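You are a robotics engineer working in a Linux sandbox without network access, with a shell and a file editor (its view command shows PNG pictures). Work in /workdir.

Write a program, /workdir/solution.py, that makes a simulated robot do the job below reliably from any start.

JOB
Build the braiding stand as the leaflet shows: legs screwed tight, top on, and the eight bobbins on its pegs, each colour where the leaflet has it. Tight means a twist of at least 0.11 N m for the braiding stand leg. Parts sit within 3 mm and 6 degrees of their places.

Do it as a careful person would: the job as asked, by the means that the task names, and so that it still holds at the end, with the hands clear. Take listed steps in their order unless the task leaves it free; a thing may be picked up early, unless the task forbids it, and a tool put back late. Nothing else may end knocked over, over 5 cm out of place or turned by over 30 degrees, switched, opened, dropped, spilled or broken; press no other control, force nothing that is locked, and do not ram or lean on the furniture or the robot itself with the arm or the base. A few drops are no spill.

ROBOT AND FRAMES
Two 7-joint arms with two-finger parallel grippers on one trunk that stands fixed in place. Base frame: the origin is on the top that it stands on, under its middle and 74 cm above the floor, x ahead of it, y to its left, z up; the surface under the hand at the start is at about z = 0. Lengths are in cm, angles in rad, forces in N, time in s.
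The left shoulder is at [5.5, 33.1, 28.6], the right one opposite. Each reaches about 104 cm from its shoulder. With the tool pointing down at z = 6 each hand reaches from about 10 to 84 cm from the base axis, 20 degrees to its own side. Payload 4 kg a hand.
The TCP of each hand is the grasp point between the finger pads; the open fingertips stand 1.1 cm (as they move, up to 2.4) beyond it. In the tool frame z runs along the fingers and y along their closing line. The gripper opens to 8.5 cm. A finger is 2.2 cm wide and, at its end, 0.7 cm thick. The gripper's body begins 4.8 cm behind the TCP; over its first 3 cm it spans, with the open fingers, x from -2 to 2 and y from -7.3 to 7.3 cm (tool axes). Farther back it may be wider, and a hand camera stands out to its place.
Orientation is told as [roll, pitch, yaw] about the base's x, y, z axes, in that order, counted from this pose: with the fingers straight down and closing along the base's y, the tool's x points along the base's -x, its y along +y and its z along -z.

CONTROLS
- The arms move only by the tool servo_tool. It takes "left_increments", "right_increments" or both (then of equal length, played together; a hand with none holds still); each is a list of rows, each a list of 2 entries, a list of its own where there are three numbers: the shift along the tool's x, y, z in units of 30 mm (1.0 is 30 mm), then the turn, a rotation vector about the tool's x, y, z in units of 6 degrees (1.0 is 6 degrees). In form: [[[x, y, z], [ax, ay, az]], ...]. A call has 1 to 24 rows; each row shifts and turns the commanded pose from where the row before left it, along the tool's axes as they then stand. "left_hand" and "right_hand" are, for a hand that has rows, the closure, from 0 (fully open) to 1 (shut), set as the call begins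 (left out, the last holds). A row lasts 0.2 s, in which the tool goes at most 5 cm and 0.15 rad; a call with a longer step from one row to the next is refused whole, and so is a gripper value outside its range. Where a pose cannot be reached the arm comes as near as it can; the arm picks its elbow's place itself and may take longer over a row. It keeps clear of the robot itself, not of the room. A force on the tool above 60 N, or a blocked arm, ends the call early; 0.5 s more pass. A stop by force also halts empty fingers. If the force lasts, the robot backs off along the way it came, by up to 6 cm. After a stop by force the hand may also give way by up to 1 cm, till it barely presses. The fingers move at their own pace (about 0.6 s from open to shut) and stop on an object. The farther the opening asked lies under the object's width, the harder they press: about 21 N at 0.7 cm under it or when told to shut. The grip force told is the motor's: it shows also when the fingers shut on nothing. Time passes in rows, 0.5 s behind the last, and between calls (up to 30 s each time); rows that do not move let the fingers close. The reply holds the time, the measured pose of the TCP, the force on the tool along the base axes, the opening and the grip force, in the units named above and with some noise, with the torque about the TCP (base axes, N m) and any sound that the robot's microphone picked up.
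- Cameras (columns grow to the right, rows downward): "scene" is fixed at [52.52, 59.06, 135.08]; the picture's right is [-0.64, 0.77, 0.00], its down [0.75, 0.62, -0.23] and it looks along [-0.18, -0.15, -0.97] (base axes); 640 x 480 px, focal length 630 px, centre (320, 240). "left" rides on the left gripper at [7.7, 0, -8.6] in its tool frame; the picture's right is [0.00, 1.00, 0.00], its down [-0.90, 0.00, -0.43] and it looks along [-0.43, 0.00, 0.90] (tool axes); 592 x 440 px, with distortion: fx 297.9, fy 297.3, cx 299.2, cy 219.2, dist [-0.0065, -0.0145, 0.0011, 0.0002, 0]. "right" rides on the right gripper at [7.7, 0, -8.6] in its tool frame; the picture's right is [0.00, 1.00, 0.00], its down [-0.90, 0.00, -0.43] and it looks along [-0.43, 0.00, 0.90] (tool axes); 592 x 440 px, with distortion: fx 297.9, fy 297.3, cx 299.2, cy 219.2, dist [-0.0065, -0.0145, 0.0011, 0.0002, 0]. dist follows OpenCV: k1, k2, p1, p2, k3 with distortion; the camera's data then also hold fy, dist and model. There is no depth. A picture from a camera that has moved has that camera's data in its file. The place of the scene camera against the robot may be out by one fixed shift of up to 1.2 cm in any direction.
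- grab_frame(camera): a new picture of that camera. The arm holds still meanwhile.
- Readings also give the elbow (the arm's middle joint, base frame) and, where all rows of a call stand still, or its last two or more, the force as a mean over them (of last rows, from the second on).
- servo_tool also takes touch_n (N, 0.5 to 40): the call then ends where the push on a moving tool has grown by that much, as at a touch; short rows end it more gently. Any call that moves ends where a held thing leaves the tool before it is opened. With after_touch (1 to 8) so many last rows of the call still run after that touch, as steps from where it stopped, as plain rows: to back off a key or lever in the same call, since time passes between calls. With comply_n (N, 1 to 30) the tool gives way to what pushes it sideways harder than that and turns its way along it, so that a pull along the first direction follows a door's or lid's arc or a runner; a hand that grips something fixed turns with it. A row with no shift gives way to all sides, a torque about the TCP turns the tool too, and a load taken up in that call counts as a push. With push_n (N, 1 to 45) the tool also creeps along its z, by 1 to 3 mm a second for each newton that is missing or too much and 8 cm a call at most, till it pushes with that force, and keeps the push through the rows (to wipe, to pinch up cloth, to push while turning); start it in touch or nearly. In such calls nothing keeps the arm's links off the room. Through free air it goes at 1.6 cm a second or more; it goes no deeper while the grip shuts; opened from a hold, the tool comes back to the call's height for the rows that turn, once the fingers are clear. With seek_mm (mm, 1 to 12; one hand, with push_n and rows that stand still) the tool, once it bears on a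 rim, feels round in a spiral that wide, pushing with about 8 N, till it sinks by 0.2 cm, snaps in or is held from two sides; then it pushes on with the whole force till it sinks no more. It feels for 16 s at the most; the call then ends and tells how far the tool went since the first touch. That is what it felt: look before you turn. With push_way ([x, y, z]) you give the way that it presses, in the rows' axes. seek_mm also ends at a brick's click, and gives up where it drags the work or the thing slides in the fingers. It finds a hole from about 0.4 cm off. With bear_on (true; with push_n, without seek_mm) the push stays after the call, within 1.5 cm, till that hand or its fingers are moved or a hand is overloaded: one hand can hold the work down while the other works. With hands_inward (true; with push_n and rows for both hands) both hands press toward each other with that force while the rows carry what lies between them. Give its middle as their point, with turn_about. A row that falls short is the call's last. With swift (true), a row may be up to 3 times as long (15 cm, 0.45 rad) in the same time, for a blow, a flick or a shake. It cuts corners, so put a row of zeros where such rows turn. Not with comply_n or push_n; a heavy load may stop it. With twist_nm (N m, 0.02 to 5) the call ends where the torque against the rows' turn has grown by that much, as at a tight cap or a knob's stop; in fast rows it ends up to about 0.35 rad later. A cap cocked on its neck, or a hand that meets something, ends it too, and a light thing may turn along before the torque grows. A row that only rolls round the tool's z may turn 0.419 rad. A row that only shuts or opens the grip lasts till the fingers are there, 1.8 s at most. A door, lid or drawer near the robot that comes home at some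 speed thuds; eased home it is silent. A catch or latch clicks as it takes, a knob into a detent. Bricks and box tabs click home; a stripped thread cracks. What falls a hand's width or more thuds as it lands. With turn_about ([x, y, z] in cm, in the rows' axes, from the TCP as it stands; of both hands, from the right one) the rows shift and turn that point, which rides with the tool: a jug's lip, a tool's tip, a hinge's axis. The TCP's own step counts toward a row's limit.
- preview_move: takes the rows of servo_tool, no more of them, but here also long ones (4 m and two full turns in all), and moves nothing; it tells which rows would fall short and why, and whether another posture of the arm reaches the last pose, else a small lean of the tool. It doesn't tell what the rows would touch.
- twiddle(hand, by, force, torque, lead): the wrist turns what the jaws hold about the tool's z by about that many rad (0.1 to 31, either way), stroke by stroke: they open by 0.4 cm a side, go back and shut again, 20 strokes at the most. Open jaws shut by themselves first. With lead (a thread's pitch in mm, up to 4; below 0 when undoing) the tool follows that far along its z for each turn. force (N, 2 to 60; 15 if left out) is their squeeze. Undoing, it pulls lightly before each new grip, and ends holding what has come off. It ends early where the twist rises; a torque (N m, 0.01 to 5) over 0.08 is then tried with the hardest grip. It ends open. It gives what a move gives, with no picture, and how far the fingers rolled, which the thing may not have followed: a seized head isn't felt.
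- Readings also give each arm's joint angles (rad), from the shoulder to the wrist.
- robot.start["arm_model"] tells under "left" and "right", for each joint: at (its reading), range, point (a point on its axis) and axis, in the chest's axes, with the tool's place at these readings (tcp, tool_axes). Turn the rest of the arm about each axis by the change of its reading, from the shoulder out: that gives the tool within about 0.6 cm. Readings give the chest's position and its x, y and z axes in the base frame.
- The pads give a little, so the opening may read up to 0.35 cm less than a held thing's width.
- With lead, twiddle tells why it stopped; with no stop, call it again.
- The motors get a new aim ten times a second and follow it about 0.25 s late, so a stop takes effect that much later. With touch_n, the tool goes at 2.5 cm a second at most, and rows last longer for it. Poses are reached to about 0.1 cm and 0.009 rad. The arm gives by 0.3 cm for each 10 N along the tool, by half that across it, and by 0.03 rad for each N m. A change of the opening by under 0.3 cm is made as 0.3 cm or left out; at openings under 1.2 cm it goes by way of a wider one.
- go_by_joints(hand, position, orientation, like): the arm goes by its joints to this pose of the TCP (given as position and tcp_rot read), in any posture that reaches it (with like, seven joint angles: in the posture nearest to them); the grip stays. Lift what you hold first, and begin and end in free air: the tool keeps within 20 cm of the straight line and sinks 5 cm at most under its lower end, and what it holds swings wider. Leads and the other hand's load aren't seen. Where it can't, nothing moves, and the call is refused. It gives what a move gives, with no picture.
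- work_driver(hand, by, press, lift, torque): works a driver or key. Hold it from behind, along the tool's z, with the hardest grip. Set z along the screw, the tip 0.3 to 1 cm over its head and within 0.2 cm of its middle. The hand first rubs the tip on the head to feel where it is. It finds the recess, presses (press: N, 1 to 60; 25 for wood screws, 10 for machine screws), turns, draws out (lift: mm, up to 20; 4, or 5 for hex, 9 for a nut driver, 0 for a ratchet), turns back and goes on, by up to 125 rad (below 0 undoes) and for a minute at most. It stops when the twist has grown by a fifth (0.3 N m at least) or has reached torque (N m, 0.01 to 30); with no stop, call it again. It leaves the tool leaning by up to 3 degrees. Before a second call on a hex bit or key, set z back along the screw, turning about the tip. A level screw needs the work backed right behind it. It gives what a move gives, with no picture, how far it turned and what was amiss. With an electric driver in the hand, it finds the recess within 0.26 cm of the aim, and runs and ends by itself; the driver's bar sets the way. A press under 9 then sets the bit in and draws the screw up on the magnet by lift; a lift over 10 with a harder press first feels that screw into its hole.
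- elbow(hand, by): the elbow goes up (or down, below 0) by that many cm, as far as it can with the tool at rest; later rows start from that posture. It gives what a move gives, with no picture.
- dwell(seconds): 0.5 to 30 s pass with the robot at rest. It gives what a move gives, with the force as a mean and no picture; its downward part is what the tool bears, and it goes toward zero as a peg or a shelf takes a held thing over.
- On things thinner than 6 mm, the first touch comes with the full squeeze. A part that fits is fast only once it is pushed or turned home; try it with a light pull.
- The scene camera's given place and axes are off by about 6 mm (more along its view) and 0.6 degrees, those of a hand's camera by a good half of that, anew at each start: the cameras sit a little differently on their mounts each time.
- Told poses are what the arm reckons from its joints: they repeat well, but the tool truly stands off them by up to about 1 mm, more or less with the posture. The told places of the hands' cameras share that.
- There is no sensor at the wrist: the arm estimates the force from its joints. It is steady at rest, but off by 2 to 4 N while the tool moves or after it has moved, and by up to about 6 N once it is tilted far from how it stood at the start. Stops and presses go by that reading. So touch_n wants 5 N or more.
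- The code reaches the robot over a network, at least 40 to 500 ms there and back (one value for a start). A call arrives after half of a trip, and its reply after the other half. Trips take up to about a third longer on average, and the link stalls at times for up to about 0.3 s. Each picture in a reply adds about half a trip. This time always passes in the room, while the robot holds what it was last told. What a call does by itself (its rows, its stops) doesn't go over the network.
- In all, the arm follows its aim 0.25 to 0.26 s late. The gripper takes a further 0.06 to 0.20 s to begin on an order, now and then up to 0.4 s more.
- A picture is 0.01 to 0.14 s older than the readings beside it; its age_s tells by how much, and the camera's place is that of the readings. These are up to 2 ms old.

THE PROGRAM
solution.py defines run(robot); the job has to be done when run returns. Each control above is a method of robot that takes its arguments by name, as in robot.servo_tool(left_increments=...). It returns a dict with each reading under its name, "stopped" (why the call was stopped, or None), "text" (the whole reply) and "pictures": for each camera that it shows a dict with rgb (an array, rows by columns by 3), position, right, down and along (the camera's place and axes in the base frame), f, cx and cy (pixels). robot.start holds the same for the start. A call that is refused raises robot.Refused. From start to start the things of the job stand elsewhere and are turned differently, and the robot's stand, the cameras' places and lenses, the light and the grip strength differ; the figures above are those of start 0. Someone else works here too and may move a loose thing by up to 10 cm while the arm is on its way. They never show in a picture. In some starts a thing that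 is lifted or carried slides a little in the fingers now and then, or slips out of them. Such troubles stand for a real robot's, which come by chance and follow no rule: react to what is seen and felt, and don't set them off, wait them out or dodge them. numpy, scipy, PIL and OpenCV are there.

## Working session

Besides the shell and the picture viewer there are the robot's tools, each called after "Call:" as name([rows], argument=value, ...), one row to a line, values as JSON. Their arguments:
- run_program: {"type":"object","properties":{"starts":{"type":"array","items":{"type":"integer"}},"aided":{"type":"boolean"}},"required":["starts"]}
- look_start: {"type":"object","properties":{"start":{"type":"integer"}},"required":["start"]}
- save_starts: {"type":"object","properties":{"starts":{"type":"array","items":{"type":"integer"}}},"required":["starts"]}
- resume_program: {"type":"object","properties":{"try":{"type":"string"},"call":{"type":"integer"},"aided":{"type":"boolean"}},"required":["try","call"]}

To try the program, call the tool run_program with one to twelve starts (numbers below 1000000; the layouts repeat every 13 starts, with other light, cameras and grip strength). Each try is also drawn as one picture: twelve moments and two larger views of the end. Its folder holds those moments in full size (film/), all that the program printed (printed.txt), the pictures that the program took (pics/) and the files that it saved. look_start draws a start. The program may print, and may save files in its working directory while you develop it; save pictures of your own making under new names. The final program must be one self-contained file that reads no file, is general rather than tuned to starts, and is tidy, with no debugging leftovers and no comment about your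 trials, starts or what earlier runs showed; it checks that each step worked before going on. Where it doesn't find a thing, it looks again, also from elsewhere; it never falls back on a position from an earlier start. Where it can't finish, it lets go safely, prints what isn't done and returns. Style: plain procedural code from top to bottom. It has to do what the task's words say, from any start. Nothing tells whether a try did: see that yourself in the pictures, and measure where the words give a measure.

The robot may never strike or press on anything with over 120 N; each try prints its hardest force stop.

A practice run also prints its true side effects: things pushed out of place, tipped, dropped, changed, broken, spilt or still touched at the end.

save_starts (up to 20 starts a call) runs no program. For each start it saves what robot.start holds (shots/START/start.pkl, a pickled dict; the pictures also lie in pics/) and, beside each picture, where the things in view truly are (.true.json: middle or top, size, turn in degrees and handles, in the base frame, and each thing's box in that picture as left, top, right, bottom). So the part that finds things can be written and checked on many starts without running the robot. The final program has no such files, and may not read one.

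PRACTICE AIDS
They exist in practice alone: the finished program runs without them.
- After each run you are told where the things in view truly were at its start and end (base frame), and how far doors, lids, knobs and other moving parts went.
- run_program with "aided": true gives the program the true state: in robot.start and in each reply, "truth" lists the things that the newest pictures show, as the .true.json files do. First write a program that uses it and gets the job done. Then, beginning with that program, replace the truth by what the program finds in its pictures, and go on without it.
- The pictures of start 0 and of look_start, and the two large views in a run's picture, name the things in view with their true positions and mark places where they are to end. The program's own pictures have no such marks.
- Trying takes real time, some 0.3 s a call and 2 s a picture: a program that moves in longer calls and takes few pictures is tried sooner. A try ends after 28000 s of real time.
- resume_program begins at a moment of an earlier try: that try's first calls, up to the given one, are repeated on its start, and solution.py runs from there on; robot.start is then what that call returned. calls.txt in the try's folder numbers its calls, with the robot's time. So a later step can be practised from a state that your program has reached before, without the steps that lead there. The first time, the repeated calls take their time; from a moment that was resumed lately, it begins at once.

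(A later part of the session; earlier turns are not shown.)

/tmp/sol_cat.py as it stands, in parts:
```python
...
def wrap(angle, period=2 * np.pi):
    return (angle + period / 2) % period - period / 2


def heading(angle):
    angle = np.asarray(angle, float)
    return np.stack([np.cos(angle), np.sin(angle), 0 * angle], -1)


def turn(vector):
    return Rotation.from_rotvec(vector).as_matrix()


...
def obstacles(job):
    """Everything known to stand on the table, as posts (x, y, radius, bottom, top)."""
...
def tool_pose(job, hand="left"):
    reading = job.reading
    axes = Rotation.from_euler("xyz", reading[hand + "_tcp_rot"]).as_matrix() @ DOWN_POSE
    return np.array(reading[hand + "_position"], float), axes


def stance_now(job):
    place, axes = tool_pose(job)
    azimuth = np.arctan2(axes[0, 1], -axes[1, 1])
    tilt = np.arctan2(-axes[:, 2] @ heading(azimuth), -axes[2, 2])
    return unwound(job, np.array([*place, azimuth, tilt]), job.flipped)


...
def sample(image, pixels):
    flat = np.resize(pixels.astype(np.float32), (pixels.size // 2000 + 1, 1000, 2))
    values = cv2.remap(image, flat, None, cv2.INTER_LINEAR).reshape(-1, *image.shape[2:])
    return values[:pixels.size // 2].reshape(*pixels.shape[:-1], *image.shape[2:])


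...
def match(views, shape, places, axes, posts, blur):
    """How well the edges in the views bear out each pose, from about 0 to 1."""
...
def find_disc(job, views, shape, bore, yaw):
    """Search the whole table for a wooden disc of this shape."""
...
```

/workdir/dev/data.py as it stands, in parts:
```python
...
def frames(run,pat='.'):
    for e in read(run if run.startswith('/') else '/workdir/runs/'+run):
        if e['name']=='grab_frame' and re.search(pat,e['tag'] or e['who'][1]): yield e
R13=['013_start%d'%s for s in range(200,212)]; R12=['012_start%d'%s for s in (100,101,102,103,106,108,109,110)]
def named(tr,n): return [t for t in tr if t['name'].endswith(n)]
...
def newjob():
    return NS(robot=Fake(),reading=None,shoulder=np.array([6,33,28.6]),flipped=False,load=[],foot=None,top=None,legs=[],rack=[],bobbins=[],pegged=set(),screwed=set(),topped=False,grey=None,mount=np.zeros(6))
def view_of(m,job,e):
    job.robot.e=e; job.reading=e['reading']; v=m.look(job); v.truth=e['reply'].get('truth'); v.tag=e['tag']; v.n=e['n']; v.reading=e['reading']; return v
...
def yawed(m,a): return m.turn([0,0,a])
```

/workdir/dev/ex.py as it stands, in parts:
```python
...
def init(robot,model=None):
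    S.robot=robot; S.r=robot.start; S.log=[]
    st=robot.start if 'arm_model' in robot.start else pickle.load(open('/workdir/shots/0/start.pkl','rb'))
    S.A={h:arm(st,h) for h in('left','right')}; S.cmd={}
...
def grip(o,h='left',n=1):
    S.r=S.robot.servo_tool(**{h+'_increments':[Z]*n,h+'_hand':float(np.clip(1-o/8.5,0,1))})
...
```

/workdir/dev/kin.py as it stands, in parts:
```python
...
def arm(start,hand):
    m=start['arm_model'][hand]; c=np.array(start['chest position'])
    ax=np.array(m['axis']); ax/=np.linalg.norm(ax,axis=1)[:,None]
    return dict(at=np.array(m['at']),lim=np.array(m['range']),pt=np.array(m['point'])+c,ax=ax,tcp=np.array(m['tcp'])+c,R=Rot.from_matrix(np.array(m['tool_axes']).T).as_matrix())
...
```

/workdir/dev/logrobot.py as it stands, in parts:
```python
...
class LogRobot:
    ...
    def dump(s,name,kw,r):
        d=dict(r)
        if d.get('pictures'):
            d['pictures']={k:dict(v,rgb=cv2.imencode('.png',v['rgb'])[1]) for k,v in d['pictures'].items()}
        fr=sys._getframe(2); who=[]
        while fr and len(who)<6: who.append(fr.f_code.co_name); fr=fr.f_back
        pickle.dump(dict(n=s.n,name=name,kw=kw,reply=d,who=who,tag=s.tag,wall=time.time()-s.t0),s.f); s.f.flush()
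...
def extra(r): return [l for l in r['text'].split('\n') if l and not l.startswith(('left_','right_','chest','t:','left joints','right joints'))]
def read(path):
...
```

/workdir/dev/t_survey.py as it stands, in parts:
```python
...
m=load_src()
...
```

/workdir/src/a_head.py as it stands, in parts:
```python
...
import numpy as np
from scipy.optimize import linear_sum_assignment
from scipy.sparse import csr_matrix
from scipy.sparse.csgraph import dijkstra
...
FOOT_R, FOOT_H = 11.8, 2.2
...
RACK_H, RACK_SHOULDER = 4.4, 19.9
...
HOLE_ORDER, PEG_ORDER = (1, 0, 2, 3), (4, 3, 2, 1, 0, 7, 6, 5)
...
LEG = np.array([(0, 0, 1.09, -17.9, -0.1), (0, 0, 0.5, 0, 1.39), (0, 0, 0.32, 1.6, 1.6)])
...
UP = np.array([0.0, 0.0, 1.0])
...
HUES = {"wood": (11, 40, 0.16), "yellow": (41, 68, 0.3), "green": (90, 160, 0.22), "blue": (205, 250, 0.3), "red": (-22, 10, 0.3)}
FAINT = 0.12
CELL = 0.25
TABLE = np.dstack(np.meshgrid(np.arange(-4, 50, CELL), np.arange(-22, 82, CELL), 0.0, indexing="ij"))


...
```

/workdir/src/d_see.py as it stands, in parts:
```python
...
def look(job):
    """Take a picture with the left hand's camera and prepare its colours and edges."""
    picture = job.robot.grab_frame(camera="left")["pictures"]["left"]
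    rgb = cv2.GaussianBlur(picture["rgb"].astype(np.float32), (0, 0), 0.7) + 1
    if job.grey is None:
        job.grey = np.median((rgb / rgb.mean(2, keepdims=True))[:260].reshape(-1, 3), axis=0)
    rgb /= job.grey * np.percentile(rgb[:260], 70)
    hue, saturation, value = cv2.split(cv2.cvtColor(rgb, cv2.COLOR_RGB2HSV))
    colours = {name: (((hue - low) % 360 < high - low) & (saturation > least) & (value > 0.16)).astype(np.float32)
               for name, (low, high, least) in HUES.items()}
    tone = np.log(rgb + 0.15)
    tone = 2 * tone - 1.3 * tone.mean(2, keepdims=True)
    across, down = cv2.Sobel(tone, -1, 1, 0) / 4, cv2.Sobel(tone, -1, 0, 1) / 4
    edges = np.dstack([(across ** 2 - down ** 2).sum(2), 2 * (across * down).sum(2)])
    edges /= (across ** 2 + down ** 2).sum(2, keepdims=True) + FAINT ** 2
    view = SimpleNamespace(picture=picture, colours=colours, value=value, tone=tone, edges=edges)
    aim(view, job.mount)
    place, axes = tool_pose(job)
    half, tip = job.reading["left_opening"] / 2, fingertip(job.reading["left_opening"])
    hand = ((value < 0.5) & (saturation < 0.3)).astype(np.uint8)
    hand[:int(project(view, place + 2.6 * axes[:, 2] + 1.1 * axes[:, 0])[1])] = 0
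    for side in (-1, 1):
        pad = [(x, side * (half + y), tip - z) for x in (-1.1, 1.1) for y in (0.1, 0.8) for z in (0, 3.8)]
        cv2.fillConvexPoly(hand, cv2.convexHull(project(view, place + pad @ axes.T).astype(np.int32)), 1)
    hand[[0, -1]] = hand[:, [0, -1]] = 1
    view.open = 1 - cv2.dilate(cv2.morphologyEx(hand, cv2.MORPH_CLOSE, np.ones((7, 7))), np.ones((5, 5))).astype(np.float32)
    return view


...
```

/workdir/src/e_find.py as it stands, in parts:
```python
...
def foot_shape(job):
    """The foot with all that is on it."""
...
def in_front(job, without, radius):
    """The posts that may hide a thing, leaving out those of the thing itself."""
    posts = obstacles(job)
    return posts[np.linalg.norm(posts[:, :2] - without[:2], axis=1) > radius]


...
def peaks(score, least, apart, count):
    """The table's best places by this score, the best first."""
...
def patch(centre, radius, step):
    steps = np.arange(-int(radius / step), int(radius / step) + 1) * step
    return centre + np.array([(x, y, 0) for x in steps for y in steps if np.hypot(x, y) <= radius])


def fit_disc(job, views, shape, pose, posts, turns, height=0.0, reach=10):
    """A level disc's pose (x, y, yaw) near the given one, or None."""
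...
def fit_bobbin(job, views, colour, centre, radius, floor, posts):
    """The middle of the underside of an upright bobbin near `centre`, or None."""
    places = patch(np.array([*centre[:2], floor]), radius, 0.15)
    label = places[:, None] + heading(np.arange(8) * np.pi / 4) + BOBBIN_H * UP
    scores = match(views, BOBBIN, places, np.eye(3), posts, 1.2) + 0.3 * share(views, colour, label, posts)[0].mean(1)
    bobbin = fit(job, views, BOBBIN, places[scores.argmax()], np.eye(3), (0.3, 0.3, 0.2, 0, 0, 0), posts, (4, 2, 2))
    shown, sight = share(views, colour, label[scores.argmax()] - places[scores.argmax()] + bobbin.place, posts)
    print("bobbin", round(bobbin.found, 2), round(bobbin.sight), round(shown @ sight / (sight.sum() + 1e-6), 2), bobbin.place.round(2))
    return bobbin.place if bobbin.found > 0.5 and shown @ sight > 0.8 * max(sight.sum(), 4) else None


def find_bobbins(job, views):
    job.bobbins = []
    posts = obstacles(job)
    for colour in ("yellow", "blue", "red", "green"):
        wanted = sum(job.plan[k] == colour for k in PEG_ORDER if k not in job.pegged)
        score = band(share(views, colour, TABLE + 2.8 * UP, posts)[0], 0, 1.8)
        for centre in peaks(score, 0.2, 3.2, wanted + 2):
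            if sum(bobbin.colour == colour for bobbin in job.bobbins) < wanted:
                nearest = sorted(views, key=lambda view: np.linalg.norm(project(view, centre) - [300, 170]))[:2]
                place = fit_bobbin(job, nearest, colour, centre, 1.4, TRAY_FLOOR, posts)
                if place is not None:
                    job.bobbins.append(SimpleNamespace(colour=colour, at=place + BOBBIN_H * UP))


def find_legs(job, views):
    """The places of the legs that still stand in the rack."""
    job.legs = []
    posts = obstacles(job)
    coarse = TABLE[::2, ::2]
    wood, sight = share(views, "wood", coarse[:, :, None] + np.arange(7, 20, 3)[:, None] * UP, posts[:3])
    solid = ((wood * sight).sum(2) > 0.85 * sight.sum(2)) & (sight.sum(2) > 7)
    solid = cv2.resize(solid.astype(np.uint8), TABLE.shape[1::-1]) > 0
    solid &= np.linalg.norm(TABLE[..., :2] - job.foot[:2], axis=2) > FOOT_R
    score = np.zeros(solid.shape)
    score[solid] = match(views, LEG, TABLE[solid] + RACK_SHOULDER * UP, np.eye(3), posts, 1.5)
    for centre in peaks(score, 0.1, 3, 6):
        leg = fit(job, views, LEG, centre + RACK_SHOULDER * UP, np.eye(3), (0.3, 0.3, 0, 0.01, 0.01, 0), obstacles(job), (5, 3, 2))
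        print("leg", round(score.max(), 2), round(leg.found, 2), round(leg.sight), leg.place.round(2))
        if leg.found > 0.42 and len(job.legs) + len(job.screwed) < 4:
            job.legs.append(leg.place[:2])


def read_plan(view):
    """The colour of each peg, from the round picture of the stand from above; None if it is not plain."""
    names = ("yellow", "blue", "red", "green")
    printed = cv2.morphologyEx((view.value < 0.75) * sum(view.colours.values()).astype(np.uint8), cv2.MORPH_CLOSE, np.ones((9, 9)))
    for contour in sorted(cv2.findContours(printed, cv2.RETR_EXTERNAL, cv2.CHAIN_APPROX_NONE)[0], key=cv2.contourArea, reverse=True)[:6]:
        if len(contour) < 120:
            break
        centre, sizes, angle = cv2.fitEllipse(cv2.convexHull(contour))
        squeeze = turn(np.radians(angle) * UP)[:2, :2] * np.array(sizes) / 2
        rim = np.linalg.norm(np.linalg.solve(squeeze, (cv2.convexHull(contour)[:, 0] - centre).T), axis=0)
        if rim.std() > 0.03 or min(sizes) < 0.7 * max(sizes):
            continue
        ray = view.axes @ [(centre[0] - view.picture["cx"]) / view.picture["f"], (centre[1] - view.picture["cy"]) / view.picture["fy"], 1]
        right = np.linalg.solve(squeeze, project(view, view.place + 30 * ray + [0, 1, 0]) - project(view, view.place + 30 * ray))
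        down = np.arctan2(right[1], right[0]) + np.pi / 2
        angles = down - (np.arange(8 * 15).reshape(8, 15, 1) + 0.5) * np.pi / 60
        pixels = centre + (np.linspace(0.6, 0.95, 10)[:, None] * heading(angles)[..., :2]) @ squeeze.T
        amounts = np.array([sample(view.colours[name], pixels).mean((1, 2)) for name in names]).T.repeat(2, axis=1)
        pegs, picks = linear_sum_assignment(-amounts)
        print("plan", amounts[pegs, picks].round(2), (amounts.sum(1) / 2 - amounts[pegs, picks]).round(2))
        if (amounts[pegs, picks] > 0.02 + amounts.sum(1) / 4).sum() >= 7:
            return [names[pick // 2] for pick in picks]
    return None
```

View /workdir/v/a.png

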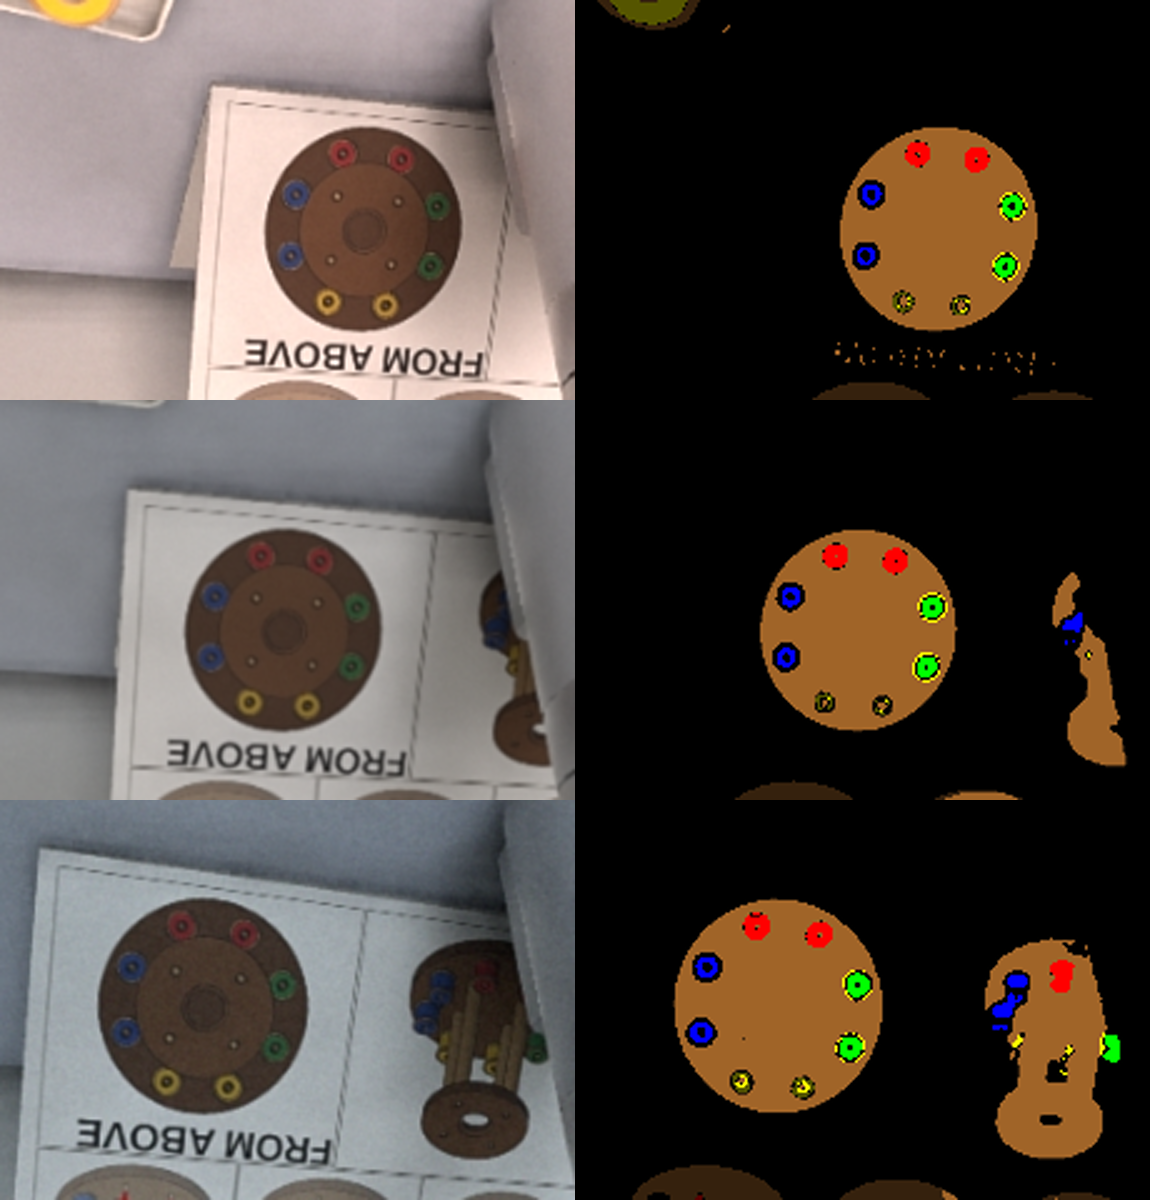

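```bash
cd /workdir; python - <<'E'
s=open('src/e_find.py').read()
a=s.index("def read_plan")
s=s[:a]+'''def read_plan(view):
    """The colour of each peg, from the leaflet's round picture of the stand from above; None if it is not plain."""
    printed = cv2.morphologyEx(view.colours["wood"].astype(np.uint8), cv2.MORPH_OPEN, np.ones((3, 3)))
    contours = cv2.findContours(printed, cv2.RETR_EXTERNAL, cv2.CHAIN_APPROX_NONE)[0]
    for rim in [cv2.convexHull(contour)[:, 0] for contour in contours if len(contour) > 130]:
        if len(rim) < 12:
            continue
        centre, sizes, angle = cv2.fitEllipse(rim)
        squeeze = turn(np.radians(angle) * UP)[:2, :2] * np.array(sizes) / 2
        if np.linalg.norm(np.linalg.solve(squeeze, (rim - centre).T), axis=0).std() > 0.03 or min(sizes) < 0.6 * max(sizes):
            continue
        right = np.linalg.solve(squeeze, view.axes[1, :2])
        angles = np.arctan2(right[1], right[0]) + np.pi / 2 - (np.arange(120).reshape(8, 15, 1) + 0.5) * np.pi / 60
        tones = sample(view.tone, centre + (np.linspace(0.66, 0.9, 8)[:, None] * heading(angles)[..., :2]) @ squeeze.T).reshape(8, -1, 3)
        tints = (tones - np.median(tones, axis=(0, 1))).mean(1)
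        print((tints / np.linalg.norm(tints, axis=1, keepdims=True)).round(2).tolist(), np.linalg.norm(tints, axis=1).round(2))
        likeness = tints @ np.array(list(INKS.values())).T / np.linalg.norm(tints, axis=1, keepdims=True)
        plan = [list(INKS)[k] for k in likeness.argmax(1)]
        if likeness.max(1).min() > 0.7 and all(plan.count(name) == 2 for name in INKS):
            return plan
    return None

'''
s=s.replace("(sight.sum(2) > 7)","(sight.sum(2) > 3.5)").replace("bobbin.found > 0.5","bobbin.found > 0.38")
s=s.replace('''    for centre in peaks(score, 0.1, 3, 6):
        leg = fit(job, views, LEG, centre + RACK_SHOULDER * UP, np.eye(3), (0.3, 0.3, 0, 0.01, 0.01, 0), obstacles(job), (5, 3, 2))
        print("leg", round(score.max(), 2), round(leg.found, 2), round(leg.sight), leg.place.round(2))
        if leg.found > 0.42 and len(job.legs) + len(job.screwed) < 4:
            job.legs.append(leg.place[:2])
''','''    guesses = peaks(score, 0.1, 2.5, 8)
    for _ in range(4 - len(job.screwed)):
        legs = [fit_leg(job, views, guess, 0.4, obstacles(job)) for guess in guesses]
        best = max(legs, key=lambda leg: leg.found * min(leg.sight, 100), default=None)
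        if best is None or best.found < 0.38:
            break
        print("leg", 0, round(best.found, 2), round(best.sight), best.place.round(2), sorted(round(l.found, 2) for l in legs))
        job.legs.append(best.place[:2])
        guesses = [guess for guess, leg in zip(guesses, legs) if np.linalg.norm(leg.place - best.place) > 3 and leg.found > 0.25]
''').replace('''def find_legs''','''def fit_leg(job, views, centre, radius, posts, height=RACK_SHOULDER):
    """The best fit of an upright leg near `centre`."""
    places = patch(np.array([*centre[:2], height]), radius, 0.12)
    start = places[match(views, LEG, places, np.eye(3), posts, 1.2).argmax()]
    return fit(job, views, LEG, start, np.eye(3), (0.3, 0.3, 0, 0.01, 0.01, 0), posts, (4, 3, 2))


def find_legs''').replace('for colour in ("yellow", "blue", "red", "green"):','for colour in INKS:')
open('src/e_find.py','w').write(s)
s=open('src/a_head.py').read()
s=s.replace("FAINT = 0.12\n","FAINT = 0.12\n# How the leaflet's printed colours differ from the brown that they stand on.\nINKS = {\"yellow\": (0.6, 0.6, -0.5), \"blue\": (-0.6, 0.1, 0.8), \"red\": (0.85, -0.5, -0.1), \"green\": (-0.7, 0.7, 0.1)}\n").replace("from scipy.optimize import linear_sum_assignment\n","")
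open('src/a_head.py','w').write(s)
E
python dev/t_survey.py
```

```text
start100 foot 0.04 -0.0 top 0.02 0.4 legs 4 0.05 bob 8 0.11 [0.1 0.2 0.2 1.4 3.8] q [0.79, 0.84] [0.66, 0.61, 0.61, 0.71] 0.61 8
[[0.8299999833106995, -0.550000011920929, -0.05000000074505806], [-0.6600000262260437, -0.10000000149011612, 0.75], [-0.6299999952316284, -0.05999999865889549, 0.7699999809265137], [0.6000000238418579, 0.7099999785423279, -0.36000001430511475], [0.6200000047683716, 0.699999988079071, -0.3700000047683716], [-0.6499999761581421, 0.7300000190734863, 0.20999999344348907], [-0.7300000190734863, 0.6600000262260437, 0.1599999964237213], [0.8299999833106995, -0.550000011920929, -0.07000000029802322]] [0.16 0.35 0.33 0.26 0.24 0.19 0.21 0.15]
     True
start101 foot 0.08 0.5 top 0.14 0.3 legs 4 0.13 bob 8 0.08 [0.1 0.2 0.2 2.3 3.6] q [0.81, 0.87] [0.67, 0.65, 0.61, 0.55] 0.64 8
[[-0.3700000047683716, -0.41999998688697815, -0.8299999833106995], [0.03999999910593033, -0.1899999976158142, -0.9800000190734863], [-0.949999988079071, -0.23000000417232513, 0.1899999976158142], [-0.9399999976158142, -0.23999999463558197, 0.25], [-0.8700000047683716, -0.09000000357627869, 0.47999998927116394], [0.8199999928474426, 0.5699999928474426, -0.019999999552965164], [0.14000000059604645, 0.5699999928474426, 0.8100000023841858], [0.09000000357627869, 0.5799999833106995, 0.8100000023841858]] [0.1  0.1  0.43 0.54 0.3  0.17 0.75 0.33]
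[[0.8399999737739563, -0.5400000214576721, -0.029999999329447746], [-0.5899999737739563, -0.0, 0.8100000023841858], [-0.5799999833106995, 0.009999999776482582, 0.8199999928474426], [0.5099999904632568, 0.6700000166893005, -0.5400000214576721], [0.5299999713897705, 0.6700000166893005, -0.5299999713897705], [-0.7599999904632568, 0.6200000047683716, 0.17000000178813934], [-0.7200000286102295, 0.6600000262260437, 0.20999999344348907], [0.8500000238418579, -0.5199999809265137, -0.03999999910593033]] [0.16 0.34 0.32 0.21 0.21 0.2  0.2  0.15]
     True
start102 foot 0.04 0.5 top 0.05 -0.1 legs 4 0.09 bob 8 0.15 [0.1 0.1 0.2 2.1 3.6] q [0.79, 0.86] [0.63, 0.62, 0.62, 0.61] 0.6 8
[[0.8700000047683716, -0.49000000953674316, -0.03999999910593033], [-0.6499999761581421, -0.05999999865889549, 0.7599999904632568], [-0.6299999952316284, -0.05000000074505806, 0.7799999713897705], [0.6100000143051147, 0.6700000166893005, -0.41999998688697815], [0.6000000238418579, 0.6499999761581421, -0.46000000834465027], [-0.7099999785423279, 0.6800000071525574, 0.1599999964237213], [-0.7200000286102295, 0.6800000071525574, 0.1599999964237213], [0.8600000143051147, -0.5, -0.019999999552965164]] [0.18 0.35 0.34 0.25 0.23 0.19 0.2  0.17]
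     True
start103 foot 0.03 -0.1 top 0.07 -0.3 legs 4 0.09 bob 8 0.09 [0.1 0.2 0.2 1.6 3.8] q [0.79, 0.85] [0.65, 0.62, 0.57, 0.57] 0.59 8
[[0.8899999856948853, -0.44999998807907104, 0.029999999329447746], [-0.5699999928474426, -0.019999999552965164, 0.8199999928474426], [-0.5400000214576721, -0.0, 0.8399999737739563], [0.5899999737739563, 0.699999988079071, -0.4099999964237213], [0.5600000023841858, 0.6600000262260437, -0.5], [-0.8399999737739563, 0.5400000214576721, 0.10999999940395355], [-0.800000011920929, 0.5799999833106995, 0.11999999731779099], [0.8600000143051147, -0.5099999904632568, -0.029999999329447746]] [0.17 0.35 0.33 0.25 0.22 0.2  0.21 0.16]
     True
start106 foot 0.02 0.4 top 0.05 -0.4 legs 4 0.06 bob 8 0.09 [0.1 0.2 0.2 2.5 3.6] q [0.81, 0.83] [0.69, 0.6, 0.55, 0.53] 0.63 8
[[0.8700000047683716, -0.49000000953674316, 0.03999999910593033], [-0.5299999713897705, -0.009999999776482582, 0.8500000238418579], [-0.5099999904632568, 0.019999999552965164, 0.8600000143051147], [0.6100000143051147, 0.6899999976158142, -0.38999998569488525], [0.5400000214576721, 0.6600000262260437, -0.5199999809265137], [-0.949999988079071, 0.28999999165534973, -0.10000000149011612], [-0.9399999976158142, 0.33000001311302185, -0.05000000074505806], [0.8100000023841858, -0.5799999833106995, -0.05000000074505806]] [0.16 0.34 0.33 0.24 0.21 0.21 0.22 0.15]
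     True
start108 foot 0.10 0.1 top 0.05 0.4 legs 4 0.08 bob 8 0.12 [0.1 0.1 0.2 1.7 3.4] q [0.79, 0.87] [0.72, 0.69, 0.65, 0.68] 0.65 8
[[0.8500000238418579, -0.5199999809265137, 0.03999999910593033], [-0.5299999713897705, -0.009999999776482582, 0.8500000238418579], [-0.49000000953674316, 0.029999999329447746, 0.8700000047683716], [0.6200000047683716, 0.6899999976158142, -0.36000001430511475], [0.5799999833106995, 0.6700000166893005, -0.4699999988079071], [-0.9300000071525574, 0.36000001430511475, -0.019999999552965164], [-0.949999988079071, 0.3199999928474426, -0.029999999329447746], [0.7200000286102295, -0.6899999976158142, -0.07999999821186066]] [0.16 0.34 0.33 0.25 0.22 0.2  0.22 0.15]
     True
start109 foot 0.10 0.2 top 0.21 0.1 legs 4 0.13 bob 8 0.15 [0.1 0.1 0.2 1.6 3.3] q [0.79, 0.85] [0.67, 0.66, 0.65, 0.67] 0.66 8
[[0.8700000047683716, -0.46000000834465027, 0.18000000715255737], [-0.5, 0.019999999552965164, 0.8700000047683716], [-0.4699999988079071, 0.029999999329447746, 0.8799999952316284], [0.6399999856948853, 0.699999988079071, -0.3199999928474426], [0.5199999809265137, 0.6100000143051147, -0.6000000238418579], [-0.9700000286102295, -0.05999999865889549, -0.25], [-0.949999988079071, -0.11999999731779099, -0.28999999165534973], [0.5199999809265137, -0.8399999737739563, -0.14000000059604645]] [0.16 0.36 0.33 0.24 0.18 0.29 0.32 0.15]
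[[-0.3799999952316284, -0.800000011920929, 0.46000000834465027], [-0.07999999821186066, -0.3499999940395355, -0.9300000071525574], [0.20000000298023224, 0.4699999988079071, -0.8600000143051147], [0.18000000715255737, 0.699999988079071, -0.6899999976158142], [0.20000000298023224, 0.6000000238418579, -0.7799999713897705], [0.23000000417232513, 0.7400000095367432, -0.6299999952316284], [-0.07999999821186066, -0.6700000166893005, -0.7400000095367432], [-0.18000000715255737, -0.25999999046325684, 0.949999988079071]] [0.12 0.1  0.29 0.31 0.35 0.18 0.04 0.19]
[[0.8199999928474426, -0.25999999046325684, 0.5199999809265137], [-0.9800000190734863, 0.20999999344348907, -0.05999999865889549], [-0.949999988079071, 0.3100000023841858, 0.10000000149011612], [-0.9599999785423279, 0.25999999046325684, 0.05000000074505806], [-0.9700000286102295, 0.23000000417232513, 0.07000000029802322], [-0.9399999976158142, -0.28999999165534973, -0.1599999964237213], [0.8500000238418579, -0.5099999904632568, 0.12999999523162842], [0.7900000214576721, -0.5899999737739563, -0.15000000596046448]] [0.11 0.18 0.49 0.53 0.39 0.09 0.12 0.18]
[[-0.7300000190734863, 0.0, 0.6800000071525574], [-0.7400000095367432, -0.10999999940395355, 0.6600000262260437], [0.4399999976158142, -0.6899999976158142, -0.5699999928474426], [0.5199999809265137, -0.7099999785423279, -0.4699999988079071], [0.5600000023841858, -0.699999988079071, -0.44999998807907104], [0.5199999809265137, -0.6399999856948853, -0.5699999928474426], [-0.7400000095367432, -0.14000000059604645, 0.6499999761581421], [-0.7300000190734863, 0.0, 0.6800000071525574]] [0.56 0.45 0.53 0.53 0.57 0.5  0.35 0.56]
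     False
start110 foot 0.09 -0.0 top 0.01 -0.2 legs 4 0.08 bob 8 0.14 [0.1 0.1 0.2 1.5 3.8] q [0.8, 0.82] [0.68, 0.61, 0.57, 0.59] 0.6 8
[[-0.7799999713897705, -0.6000000238418579, -0.17000000178813934], [-0.949999988079071, 0.10000000149011612, 0.30000001192092896], [0.8299999833106995, 0.5600000023841858, -0.019999999552965164], [0.5400000214576721, 0.800000011920929, 0.2800000011920929], [-0.8299999833106995, 0.009999999776482582, 0.5600000023841858], [-0.8799999952316284, -0.14000000059604645, 0.46000000834465027], [0.2800000011920929, 0.5, 0.8199999928474426], [-0.8500000238418579, -0.5199999809265137, -0.05000000074505806]] [0.13 0.01 0.04 0.03 0.12 0.26 0.   0.13]
[[0.8700000047683716, -0.49000000953674316, 0.05000000074505806], [-0.5400000214576721, 0.0, 0.8399999737739563], [-0.5199999809265137, 0.009999999776482582, 0.8600000143051147], [0.6200000047683716, 0.6700000166893005, -0.41999998688697815], [0.5400000214576721, 0.6000000238418579, -0.5899999737739563], [-0.8399999737739563, 0.5299999713897705, 0.05000000074505806], [-0.8299999833106995, 0.550000011920929, 0.09000000357627869], [0.7900000214576721, -0.6000000238418579, -0.11999999731779099]] [0.17 0.34 0.32 0.23 0.22 0.19 0.2  0.16]
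     True
start200 foot 0.12 0.0 top 0.04 -0.1 legs 4 0.13 bob 8 0.13 [0.1 0.1 0.2 1.6 3.7] q [0.81, 0.87] [0.67, 0.69, 0.65, 0.71] 0.69 8
start201 foot 0.01 -0.0 top 0.10 -0.4 legs 4 0.11 bob 8 0.11 [0.1 0.1 0.2 1.3 3.9] q [0.79, 0.86] [0.67, 0.6, 0.55, 0.57] 0.59 8
start202 foot 0.14 -0.0 top 0.13 -0.2 legs 4 0.15 bob 8 0.15 [0.1 0.2 0.2 2.2 3.5] q [0.78, 0.84] [0.66, 0.66, 0.58, 0.53] 0.58 8
start203 foot 0.11 -0.2 top 0.16 -0.6 legs 4 0.12 bob 8 0.21 [0.1 0.1 0.2 1.8 3.7] q [0.79, 0.83] [0.73, 0.63, 0.62, 0.67] 0.62 8
start204 foot 0.05 0.0 top 0.09 0.3 legs 4 0.10 bob 8 0.13 [0.1 0.1 0.2 1.3 3.5] q [0.79, 0.85] [0.65, 0.6, 0.6, 0.62] 0.63 8
start205 foot 0.01 0.4 top 0.13 0.2 legs 4 0.09 bob 8 0.11 [0.1 0.1 0.2 2.  3.5] q [0.78, 0.85] [0.66, 0.72, 0.61, 0.56] 0.58 8
start206 foot 0.02 0.2 top 0.09 -0.3 legs 4 0.12 bob 8 0.09 [0.1 0.1 0.2 1.9 3.5] q [0.72, 0.77] [0.56, 0.55, 0.54, 0.54] 0.54 8
start207 foot 0.03 -0.3 top 0.04 -0.4 legs 4 0.10 bob 8 0.16 [0.1 0.1 0.2 1.8 3.3] q [0.82, 0.86] [0.7, 0.64, 0.65, 0.69] 0.63 8
start208 foot 0.05 -0.2 top 0.01 0.2 legs 4 0.15 bob 8 0.14 [0.1 0.1 0.2 2.1 3.3] q [0.79, 0.82] [0.59, 0.6, 0.59, 0.58] 0.6 8
start209 foot 0.01 -0.3 top 0.07 0.1 legs 4 0.09 bob 8 0.24 [0.1 0.1 0.2 2.1 3.4] q [0.74, 0.69] [0.62, 0.54, 0.5, 0.53] 0.49 8
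start210 foot 0.04 0.4 top 0.04 -0.4 legs 4 0.04 bob 8 0.09 [0.1 0.1 0.2 2.2 3.3] q [0.8, 0.84] [0.69, 0.63, 0.56, 0.52] 0.6 8
start211 foot 0.10 -0.0 top 0.09 -0.6 legs 4 0.17 bob 8 0.14 [0.1 0.1 0.2 2.1 3.2] q [0.8, 0.87] [0.75, 0.72, 0.64, 0.65] 0.69 8
```

```bash
cd /workdir; python - <<'E'
s=open('src/e_find.py').read()
s=s.replace('''        print((tints / np.linalg.norm(tints, axis=1, keepdims=True)).round(2).tolist(), np.linalg.norm(tints, axis=1).round(2))
''','''        tints -= tints.mean(1, keepdims=True)
''')
s=s.replace('''def read_plan''','''def fit_load(job, view):
    """Measure how the held part lies in the fingers; tell whether it is there."""
    tool, tool_axes = tool_pose(job)
    held = job.held
    places = tool + tool_axes @ held.place + np.arange(-2, 0.5, 0.1)[:, None] * UP
    start = places[match([view], held.shape, places, tool_axes @ held.axes, [], 1.5).argmax()]
    part = fit(job, [view], held.shape, start, tool_axes @ held.axes, held.play, [], (10, 6, 3, 2))
    print("load", round(part.found, 2), round(part.sight))
    if part.found > 0.35:
        held.place, held.axes = tool_axes.T @ (part.place - tool), tool_axes.T @ part.axes
    return part.found > 0.35


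def load_posts(job):
    """The held part as posts, for what it hides."""
    if job.held is None:
        return np.zeros((0, 5))
    tool, tool_axes = tool_pose(job)
    place = tool + tool_axes @ job.held.place
    return job.held.shape[:, :] + [*place[:2], 0.1, place[2], place[2]]


def fit_foot(job, view, turns=0.07):
    """Measure the foot anew, near where it was; tell whether it is there."""
    pose = fit_disc(job, [view], foot_shape(job), job.foot, [*in_front(job, job.foot, FOOT_R), *load_posts(job)], turns)
    if pose is not None:
        job.foot = pose
    return pose is not None


def read_plan''')
open('src/e_find.py','w').write(s)
s=open('src/a_head.py').read()
s=s.replace('{"yellow": (0.6, 0.6, -0.5), "blue": (-0.6, 0.1, 0.8), "red": (0.85, -0.5, -0.1), "green": (-0.7, 0.7, 0.1)}','{"yellow": (0.35, 0.46, -0.81), "blue": (-0.65, -0.1, 0.75), "red": (0.78, -0.6, -0.18), "green": (-0.76, 0.64, 0.12)}')
open('src/a_head.py','w').write(s)
E
sed -i 's/grey=None,/grey=None,held=None,/' dev/data.py
cat > dev/t_track.py <<'E'
from t_survey import *
def quiet(f,*a,**k):
    o=io.StringIO()
    with contextlib.redirect_stdout(o): r=f(*a,**k)
    return r,o.getvalue().split()
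def hold(job,shape,place,axes,play):
    t,a=m.tool_pose(job); job.held=NS(shape=shape,place=a.T@(place-t),axes=a.T@axes,play=play)
import collections
S=collections.defaultdict(list); ims=[]
for r in (sys.argv[1:] or R13):
    (job,V,T),_=quiet(surveyed,r); f0=job.foot[:2]-named(V[1].truth,'foot')[0]['centre'][:2]; L=read('/workdir/runs/'+r); grip=None
    for i,e in enumerate(L):
        if e['name']=='servo_tool' and e['kw'].get('left_hand')==1: grip=e['reading']
        if e['name']!='grab_frame' or not re.match('leg|bob|top|pull_after',e['tag']): continue
        tag=e['tag']; v=view_of(m,job,e); tcp=np.array(e['reading']['left_position'])
        near=lambda n:min(named(v.truth,n),key=lambda t:np.linalg.norm(np.array(t['centre'])-tcp))
        def rec(k,err,o): S[k].append((r[-3:],e['n'],np.array(err),float(o[1]),float(o[2])))
        if tag=='pull_after': job.foot[:2]=named(v.truth,'foot')[0]['centre'][:2]
        if tag=='leg_above':
            t=near('leg'); g=min(job.legs,key=lambda l:np.linalg.norm(l-tcp[:2])); job.legs=[l for l in job.legs if l is not g]; leg=m.fit_leg(job,[v],g,0.6,m.obstacles(job)); rec(tag,leg.place[:2]-g,[0,leg.found,leg.sight])
        if tag=='leg_lifted': job.reading=grip; hold(job,m.LEG,np.array([*grip['left_position'][:2],19.9]),np.eye(3),(.2,.2,.3,.01,.01,0)); job.reading=e['reading']
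        if tag=='bob_above':
            b=min(job.bobbins,key=lambda b:np.linalg.norm(b.at-tcp)); job.bobbins=[x for x in job.bobbins if x is not b]; bp,o=quiet(m.fit_bobbin,job,[v],b.colour,b.at,0.8,0.4,m.obstacles(job)); rec(tag,bp-b.at+[0,0,3.4],o)
        if tag=='bob_lifted': job.reading=grip; hold(job,m.BOBBIN,bp,np.eye(3),(.2,.2,.3,.02,.02,0)); job.reading=e['reading']
        if tag in('top_view','top_above'):
            p,o=quiet(m.fit_disc,job,[v],m.TOP,job.top,m.in_front(job,job.top,1),0.1); rec(tag,p-job.top,o); job.top=p
        if tag=='top_lifted': job.reading=grip; hold(job,m.TOP,np.array([*job.top[:2],0]),yawed(m,job.top[2]),(.3,.3,.3,.02,.02,.02)); job.reading=e['reading']; job.top=None
        if tag.endswith(('_lifted','_hover')):
            old=job.held.place.copy(); ok,o=quiet(m.fit_load,job,v); t,a=m.tool_pose(job); ax=a@job.held.axes; p=t+a@job.held.place
            n,mid=dict(leg=('leg',-8.75),bob=('bobbin',1.7),top=('top',0.8))[tag[:3]]; tr=near(n); err=p+ax[:,2]*mid-tr['centre']-[*f0,0]
            rec(tag,[*(yawed(m,-m.stance_now(job)[3])@err),*np.degrees(yawed(m,-m.stance_now(job)[3])@ax[:,2])[:2],tr['tilt']],o)
        if tag=='leg_after': job.held=None; job.screwed.add(m.HOLE_ORDER[len(job.screwed)])
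        if tag=='bob_after': job.held=None; job.pegged.add(m.PEG_ORDER[len(job.pegged)])
        if tag=='top_after': job.held=None; job.topped=True
        if tag in('pull_after','leg_hover','leg_after','bob_hover','bob_after','legs_view','top_hover','top_after'):
            old=job.foot.copy(); ok,o=quiet(m.fit_foot,job,v,0.3 if tag=='leg_after' else .07); t=named(v.truth,'foot')[0]
            rec('foot '+tag,[*(job.foot[:2]-t['centre'][:2]-f0),np.degrees(m.wrap(job.foot[2]-np.radians(t['yaw']),np.pi/2)),*(job.foot-old)*[1,1,57]],o)
pickle.dump(dict(S),open('/tmp/track.pk','wb'))
np.set_printoptions(precision=2,suppress=True,linewidth=200)
for k,X in S.items():
    E=np.array([x[2] for x in X]); q=np.array([x[3] for x in X]); print(k,len(X),'med',np.median(E,0),'mad',1.48*np.median(abs(E-np.median(E,0)),0),'q',np.percentile(q,[0,10,50]),'sight',min(x[4] for x in X))
    for x in X:
        if x[3]<0.42 or abs(x[2][:2]).max()>0.25: print('      ',x)
E
python dev/t_survey.py 012_start109 012_start106 | grep -E "True|False"; time python dev/t_track.py
```

```text
     True
     True
foot pull_after 11 med [-0.03 -0.02  0.03 -0.03 -0.01 -0.05] mad [0.04 0.05 0.42 0.05 0.04 0.37] q [0.62 0.64 0.67] sight 247.0
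leg_above 45 med [0.   0.02] mad [0.02 0.05] q [0.49 0.52 0.66] sight 102.76320186907935
leg_lifted 45 med [-0.05  0.06 -0.02 -0.23 -0.1   0.  ] mad [0.04 0.06 0.05 0.19 0.29 0.  ] q [0.46 0.56 0.69] sight 82.0
leg_hover 45 med [ 0.01  0.02 -0.   -0.23 -0.08  0.  ] mad [0.07 0.05 0.04 0.33 0.15 0.  ] q [0.49 0.58 0.65] sight 82.0
foot leg_hover 45 med [-0.01  0.02  0.08 -0.    0.01  0.06] mad [0.04 0.06 0.42 0.04 0.05 0.09] q [0.59 0.64 0.7 ] sight 287.0
foot leg_after 43 med [ 0.    0.01  0.02 -0.   -0.01 -0.17] mad [0.04 0.04 0.38 0.1  0.08 0.4 ] q [0.63 0.65 0.71] sight 400.0
bob_above 73 med [0.05 0.   0.04] mad [0.09 0.07 0.05] q [0.64 0.8  0.9 ] sight 93.0
bob_lifted 73 med [-0.08  0.02  0.05 -0.64  0.03  0.  ] mad [0.07 0.07 0.06 0.64 0.2  0.  ] q [0.   0.73 0.89] sight 13.0
       ('205', 265, array([0.15, 0.39, 5.  , 0.52, 0.16, 0.  ]), 0.15, 35.0)
       ('209', 131, array([-0.22,  0.12,  4.69,  0.52, -0.36,  0.  ]), 0.0, 13.0)
       ('211', 259, array([ 5.11,  1.24,  4.95, -0.11, -0.71, 90.  ]), 0.27, 39.0)
bob_hover 72 med [-0.07  0.01  0.08 -0.64  0.08  0.  ] mad [0.06 0.07 0.05 0.8  0.41 0.  ] q [0.06 0.79 0.85] sight 9.0
       ('209', 135, array([ 20.46, -10.17,   5.75,   0.23,  -0.3 ,   0.  ]), 0.29, 9.0)
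       ('211', 264, array([ 1.03,  6.85,  4.06,  0.17, -0.36,  0.  ]), 0.06, 29.0)
foot bob_hover 72 med [-0.01  0.02  0.06  0.   -0.01  0.02] mad [0.05 0.13 0.4  0.03 0.04 0.1 ] q [0.49 0.54 0.62] sight 193.0
       ('209', 135, array([ 0.07,  0.26, -0.47,  0.06,  0.19, -0.48]), 0.52, 223.0)
foot bob_after 70 med [-0.01  0.01  0.02 -0.   -0.   -0.03] mad [0.07 0.13 0.35 0.02 0.02 0.08] q [0.54 0.58 0.65] sight 314.0
foot legs_view 7 med [-0.02  0.01  0.34  0.01  0.09 -0.02] mad [0.03 0.   0.32 0.03 0.02 0.08] q [0.67 0.69 0.73] sight 1188.0
top_view 7 med [ 0.    0.02 -0.  ] mad [0.05 0.02 0.  ] q [0.85 0.86 0.89] sight 176.0
top_above 7 med [-0.03  0.01  0.  ] mad [0.02 0.02 0.  ] q [0.75 0.8  0.88] sight 178.0
top_lifted 7 med [ 0.01  0.01  0.01  0.23 -0.48  0.  ] mad [0.09 0.02 0.05 0.24 0.41 0.  ] q [0.75 0.82 0.87] sight 138.0
top_hover 6 med [-0.01  0.05  0.03  0.62 -0.53  0.  ] mad [0.02 0.05 0.02 0.21 0.35 0.  ] q [0.75 0.77 0.8 ] sight 140.0
foot top_hover 6 med [-0.03  0.01  0.53 -0.02 -0.    0.11] mad [0.03 0.04 0.14 0.02 0.01 0.1 ] q [0.71 0.74 0.8 ] sight 318.0
foot top_after 6 med [-0.04  0.03  0.42 -0.    0.01 -0.09] mad [0.04 0.09 0.17 0.02 0.04 0.06] q [0.71 0.74 0.79] sight 528.0
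real	2m13.316s
user	2m12.779s
sys	0m1.160s
```

```bash
cd /workdir; python - <<'E'
import pickle,numpy as np,sys
sys.path.insert(0,'dev')
from data import *
for s in (0,3,7):
    d=pickle.load(open(f'shots/{s}/start.pkl','rb')); a=d['arm_model']['left']; print({k:(v if k!='joints' else v[:2]) for k,v in a.items()} if isinstance(a,dict) else a[:2], d['chest position'],d['left_position'],d['right_position'])
print([k for k in d])
seen=set()
for r in R13:
    for e in read('runs/'+r):
        if e['name'] in('twiddle',):
            t=re.sub(r'[\d.]+','#',str(e['reply']['stopped'])+' | '+' '.join(extra(e['reply'])))
            if t not in seen: seen.add(t); print(r,e['reply']['stopped'],extra(e['reply']),e['reply']['left_position'],e['reply']['left_opening'])
E
cat > /tmp/a.py <<'E'
import sys; sys.path.insert(0,'/workdir/dev')
from t_survey import *
for r in R12+R13[:6]:
    job=newjob(); view_of(m,job,next(frames(r,'survey1'))); V=[view_of(m,job,e) for e in frames(r,'survey')]; C=[view_of(m,job,e) for e in frames(r,'calib')]; sh=m.foot_shape(job)
    with contextlib.redirect_stdout(io.StringIO()): p=m.find_disc(job,V[1:2],sh,0,0.)
    f=m.fit(job,V,sh,np.array([*p[:2],0]),yawed(m,p[2]),(1,1,0,0,0,.1),m.obstacles(job),reaches=(14,10,6,4,3,2,2),calibrate=True); a=job.mount.copy()
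    for v in C: m.aim(v,job.mount)
    g=m.fit(job,V+C,sh,f.place,f.axes,(1,1,0,0,0,.1),m.obstacles(job),reaches=(8,4,3,2,2),calibrate=True)
    print(r,round(f.found,2),round(g.found,2),((a-job.mount)*[1,1,1,57,57,57]).round(2),(f.place-g.place).round(2))
E
python /tmp/a.py
```

```text
{'at': [-1.46992, 0.0857, 0.10996, 1.66417, -0.01012, 1.3919, -1.56172], 'range': [[-3.05433, 3.05433], [-2.19911, 2.19911], [-3.05433, 3.05433], [0.03491, 2.53073], [-3.05433, 3.05433], [-2.04204, 2.04204], [-3.05433, 3.05433]], 'point': [[6.0, 33.0, -12.83], [5.47, 33.05, 0.0], [5.01, 34.91, 20.96], [5.83, 36.71, 41.92], [6.26, 57.22, 38.21], [6.17, 67.65, 36.33], [6.2, 67.65, 19.59]], 'axis': [[0.0, 0.0, -1.0], [-0.9949, 0.1008, 0.0], [0.0086, 0.0851, 0.9963], [-0.9999, -0.0086, 0.0094], [-0.0101, 0.9841, -0.1775], [-0.9999, -0.0104, -0.0006], [0.0006, 0.0004, -1.0]], 'slides': [False, False, False, False, False, False, False], 'tcp': [6.2, 67.66, 5.38], 'tool_axes': [[-1.0, -0.0012, -0.0006], [-0.0012, 1.0, 0.0004], [0.0006, 0.0004, -1.0]]} [-0.0, 0.01, 28.59] [6.22, 67.66, 33.97] [37.61, 0.67, 33.44]
{'at': [-1.01299, 0.41644, 0.38188, 1.38963, -0.15499, 1.36485, -1.74428], 'range': [[-3.05433, 3.05433], [-2.19911, 2.19911], [-3.05433, 3.05433], [0.03491, 2.53073], [-3.05433, 3.05433], [-2.04204, 2.04204], [-3.05433, 3.05433]], 'point': [[6.0, 33.0, -12.83], [5.54, 33.28, 0.0], [9.51, 40.84, 19.24], [14.63, 47.93, 38.39], [18.78, 67.9, 34.03], [20.59, 78.11, 31.87], [20.62, 78.1, 15.12]], 'axis': [[0.0, 0.0, -1.0], [-0.8484, 0.5294, 0.0], [0.2141, 0.3431, 0.9145], [-0.9677, 0.2021, 0.1507], [0.1695, 0.9641, -0.2044], [-0.9849, 0.1731, -0.0004], [0.0004, 0.0001, -1.0]], 'slides': [False, False, False, False, False, False, False], 'tcp': [20.62, 78.11, 0.92], 'tool_axes': [[-1.0, 0.0004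, -0.0004], [0.0004, 1.0, 0.0001], [0.0004, 0.0001, -1.0]]} [0.01, -0.01, 28.58] [20.65, 78.1, 29.5] [45.3, 7.91, 33.59]
{'at': [-1.49802, 0.07697, 0.07837, 1.5591, -0.00506, 1.50604, -1.56469], 'range': [[-3.05433, 3.05433], [-2.19911, 2.19911], [-3.05433, 3.05433], [0.03491, 2.53073], [-3.05433, 3.05433], [-2.04204, 2.04204], [-3.05433, 3.05433]], 'point': [[6.0, 33.0, -12.83], [5.46, 33.04, 0.0], [4.95, 34.7, 20.98], [5.7, 36.31, 41.95], [6.22, 57.12, 40.59], [6.18, 67.69, 39.91], [6.18, 67.68, 23.16]], 'axis': [[0.0, 0.0, -1.0], [-0.9973, 0.0728, 0.0], [0.0056, 0.0767, 0.997], [-1.0, -0.0054, 0.006], [-0.0057, 0.9979, -0.0649], [-1.0, -0.0057, 0.001], [-0.001, -0.0002, -1.0]], 'slides': [False, False, False, False, False, False, False], 'tcp': [6.16, 67.68, 8.96], 'tool_axes': [[-1.0, 0.0004, 0.001], [0.0004, 1.0, -0.0002], [-0.001, -0.0002, -1.0]]} [0.0, 0.02, 28.57] [6.18, 67.66, 37.53] [37.06, 6.54, 25.02]
['stopped', 'text', 't', 'left_position', 'left_tcp_rot', 'left_contact_force', 'left_torque', 'left_opening', 'left_gripper_force', 'left_joint angles', 'left_elbow', 'right_position', 'right_tcp_rot', 'right_contact_force', 'right_torque', 'right_opening', 'right_gripper_force', 'right_joint angles', 'right_elbow', 'chest position', 'chest axes', 'pictures', 'arm_model']
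013_start200 None ['fingers rolled: 14.835', 'strokes: 6'] [22.17, 36.24, 18.83] 3.24
013_start200 the twist at the wrist rose to the torque asked for ['fingers rolled: 2.88', 'strokes: 3', 'stopped: the twist at the wrist rose to the torque asked for'] [22.16, 36.23, 18.74] 3.24
012_start100 0.73 0.71 [-0.03 -0.01 -0.14  0.06  0.01 -0.08] [0.09 0.05 0.  ]
012_start101 0.78 0.76 [ 0.14 -0.03 -0.13  0.02 -0.15  0.02] [ 0.09 -0.02  0.  ]
012_start102 0.78 0.75 [ 0.07 -0.02 -0.1  -0.   -0.08 -0.03] [ 0.05 -0.    0.  ]
012_start103 0.75 0.73 [ 0.09 -0.02 -0.05 -0.04 -0.07  0.08] [ 0.   -0.03  0.  ]
012_start106 0.77 0.75 [-0.06 -0.06 -0.13 -0.03  0.04 -0.09] [0.07 0.05 0.  ]
012_start108 0.78 0.75 [ 0.08 -0.12 -0.07 -0.11 -0.08  0.06] [ 0.06 -0.01  0.  ]
012_start109 0.75 0.73 [-0.14 -0.04 -0.16  0.04  0.07 -0.28] [0.13 0.1  0.  ]
012_start110 0.75 0.72 [ 0.14 -0.04 -0.11  0.01 -0.12  0.12] [ 0.11 -0.04  0.  ]
013_start200 0.77 0.76 [ 0.08 -0.04 -0.11 -0.   -0.09  0.02] [ 0.08 -0.01  0.  ]
013_start201 0.75 0.72 [ 0.23  0.04 -0.11  0.08 -0.19  0.25] [ 0.09 -0.1   0.  ]
013_start202 0.73 0.71 [-0.24 -0.15 -0.15 -0.11  0.12 -0.49] [0.07 0.2  0.  ]
013_start203 0.76 0.74 [ 0.05 -0.07 -0.08 -0.05 -0.07 -0.04] [0.05 0.03 0.  ]
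013_start204 0.75 0.73 [ 0.03  0.02 -0.1   0.05 -0.05 -0.09] [0.04 0.04 0.  ]
013_start205 0.74 0.73 [ 0.15 -0.09 -0.14 -0.06 -0.13  0.14] [ 0.08 -0.06  0.  ]
```

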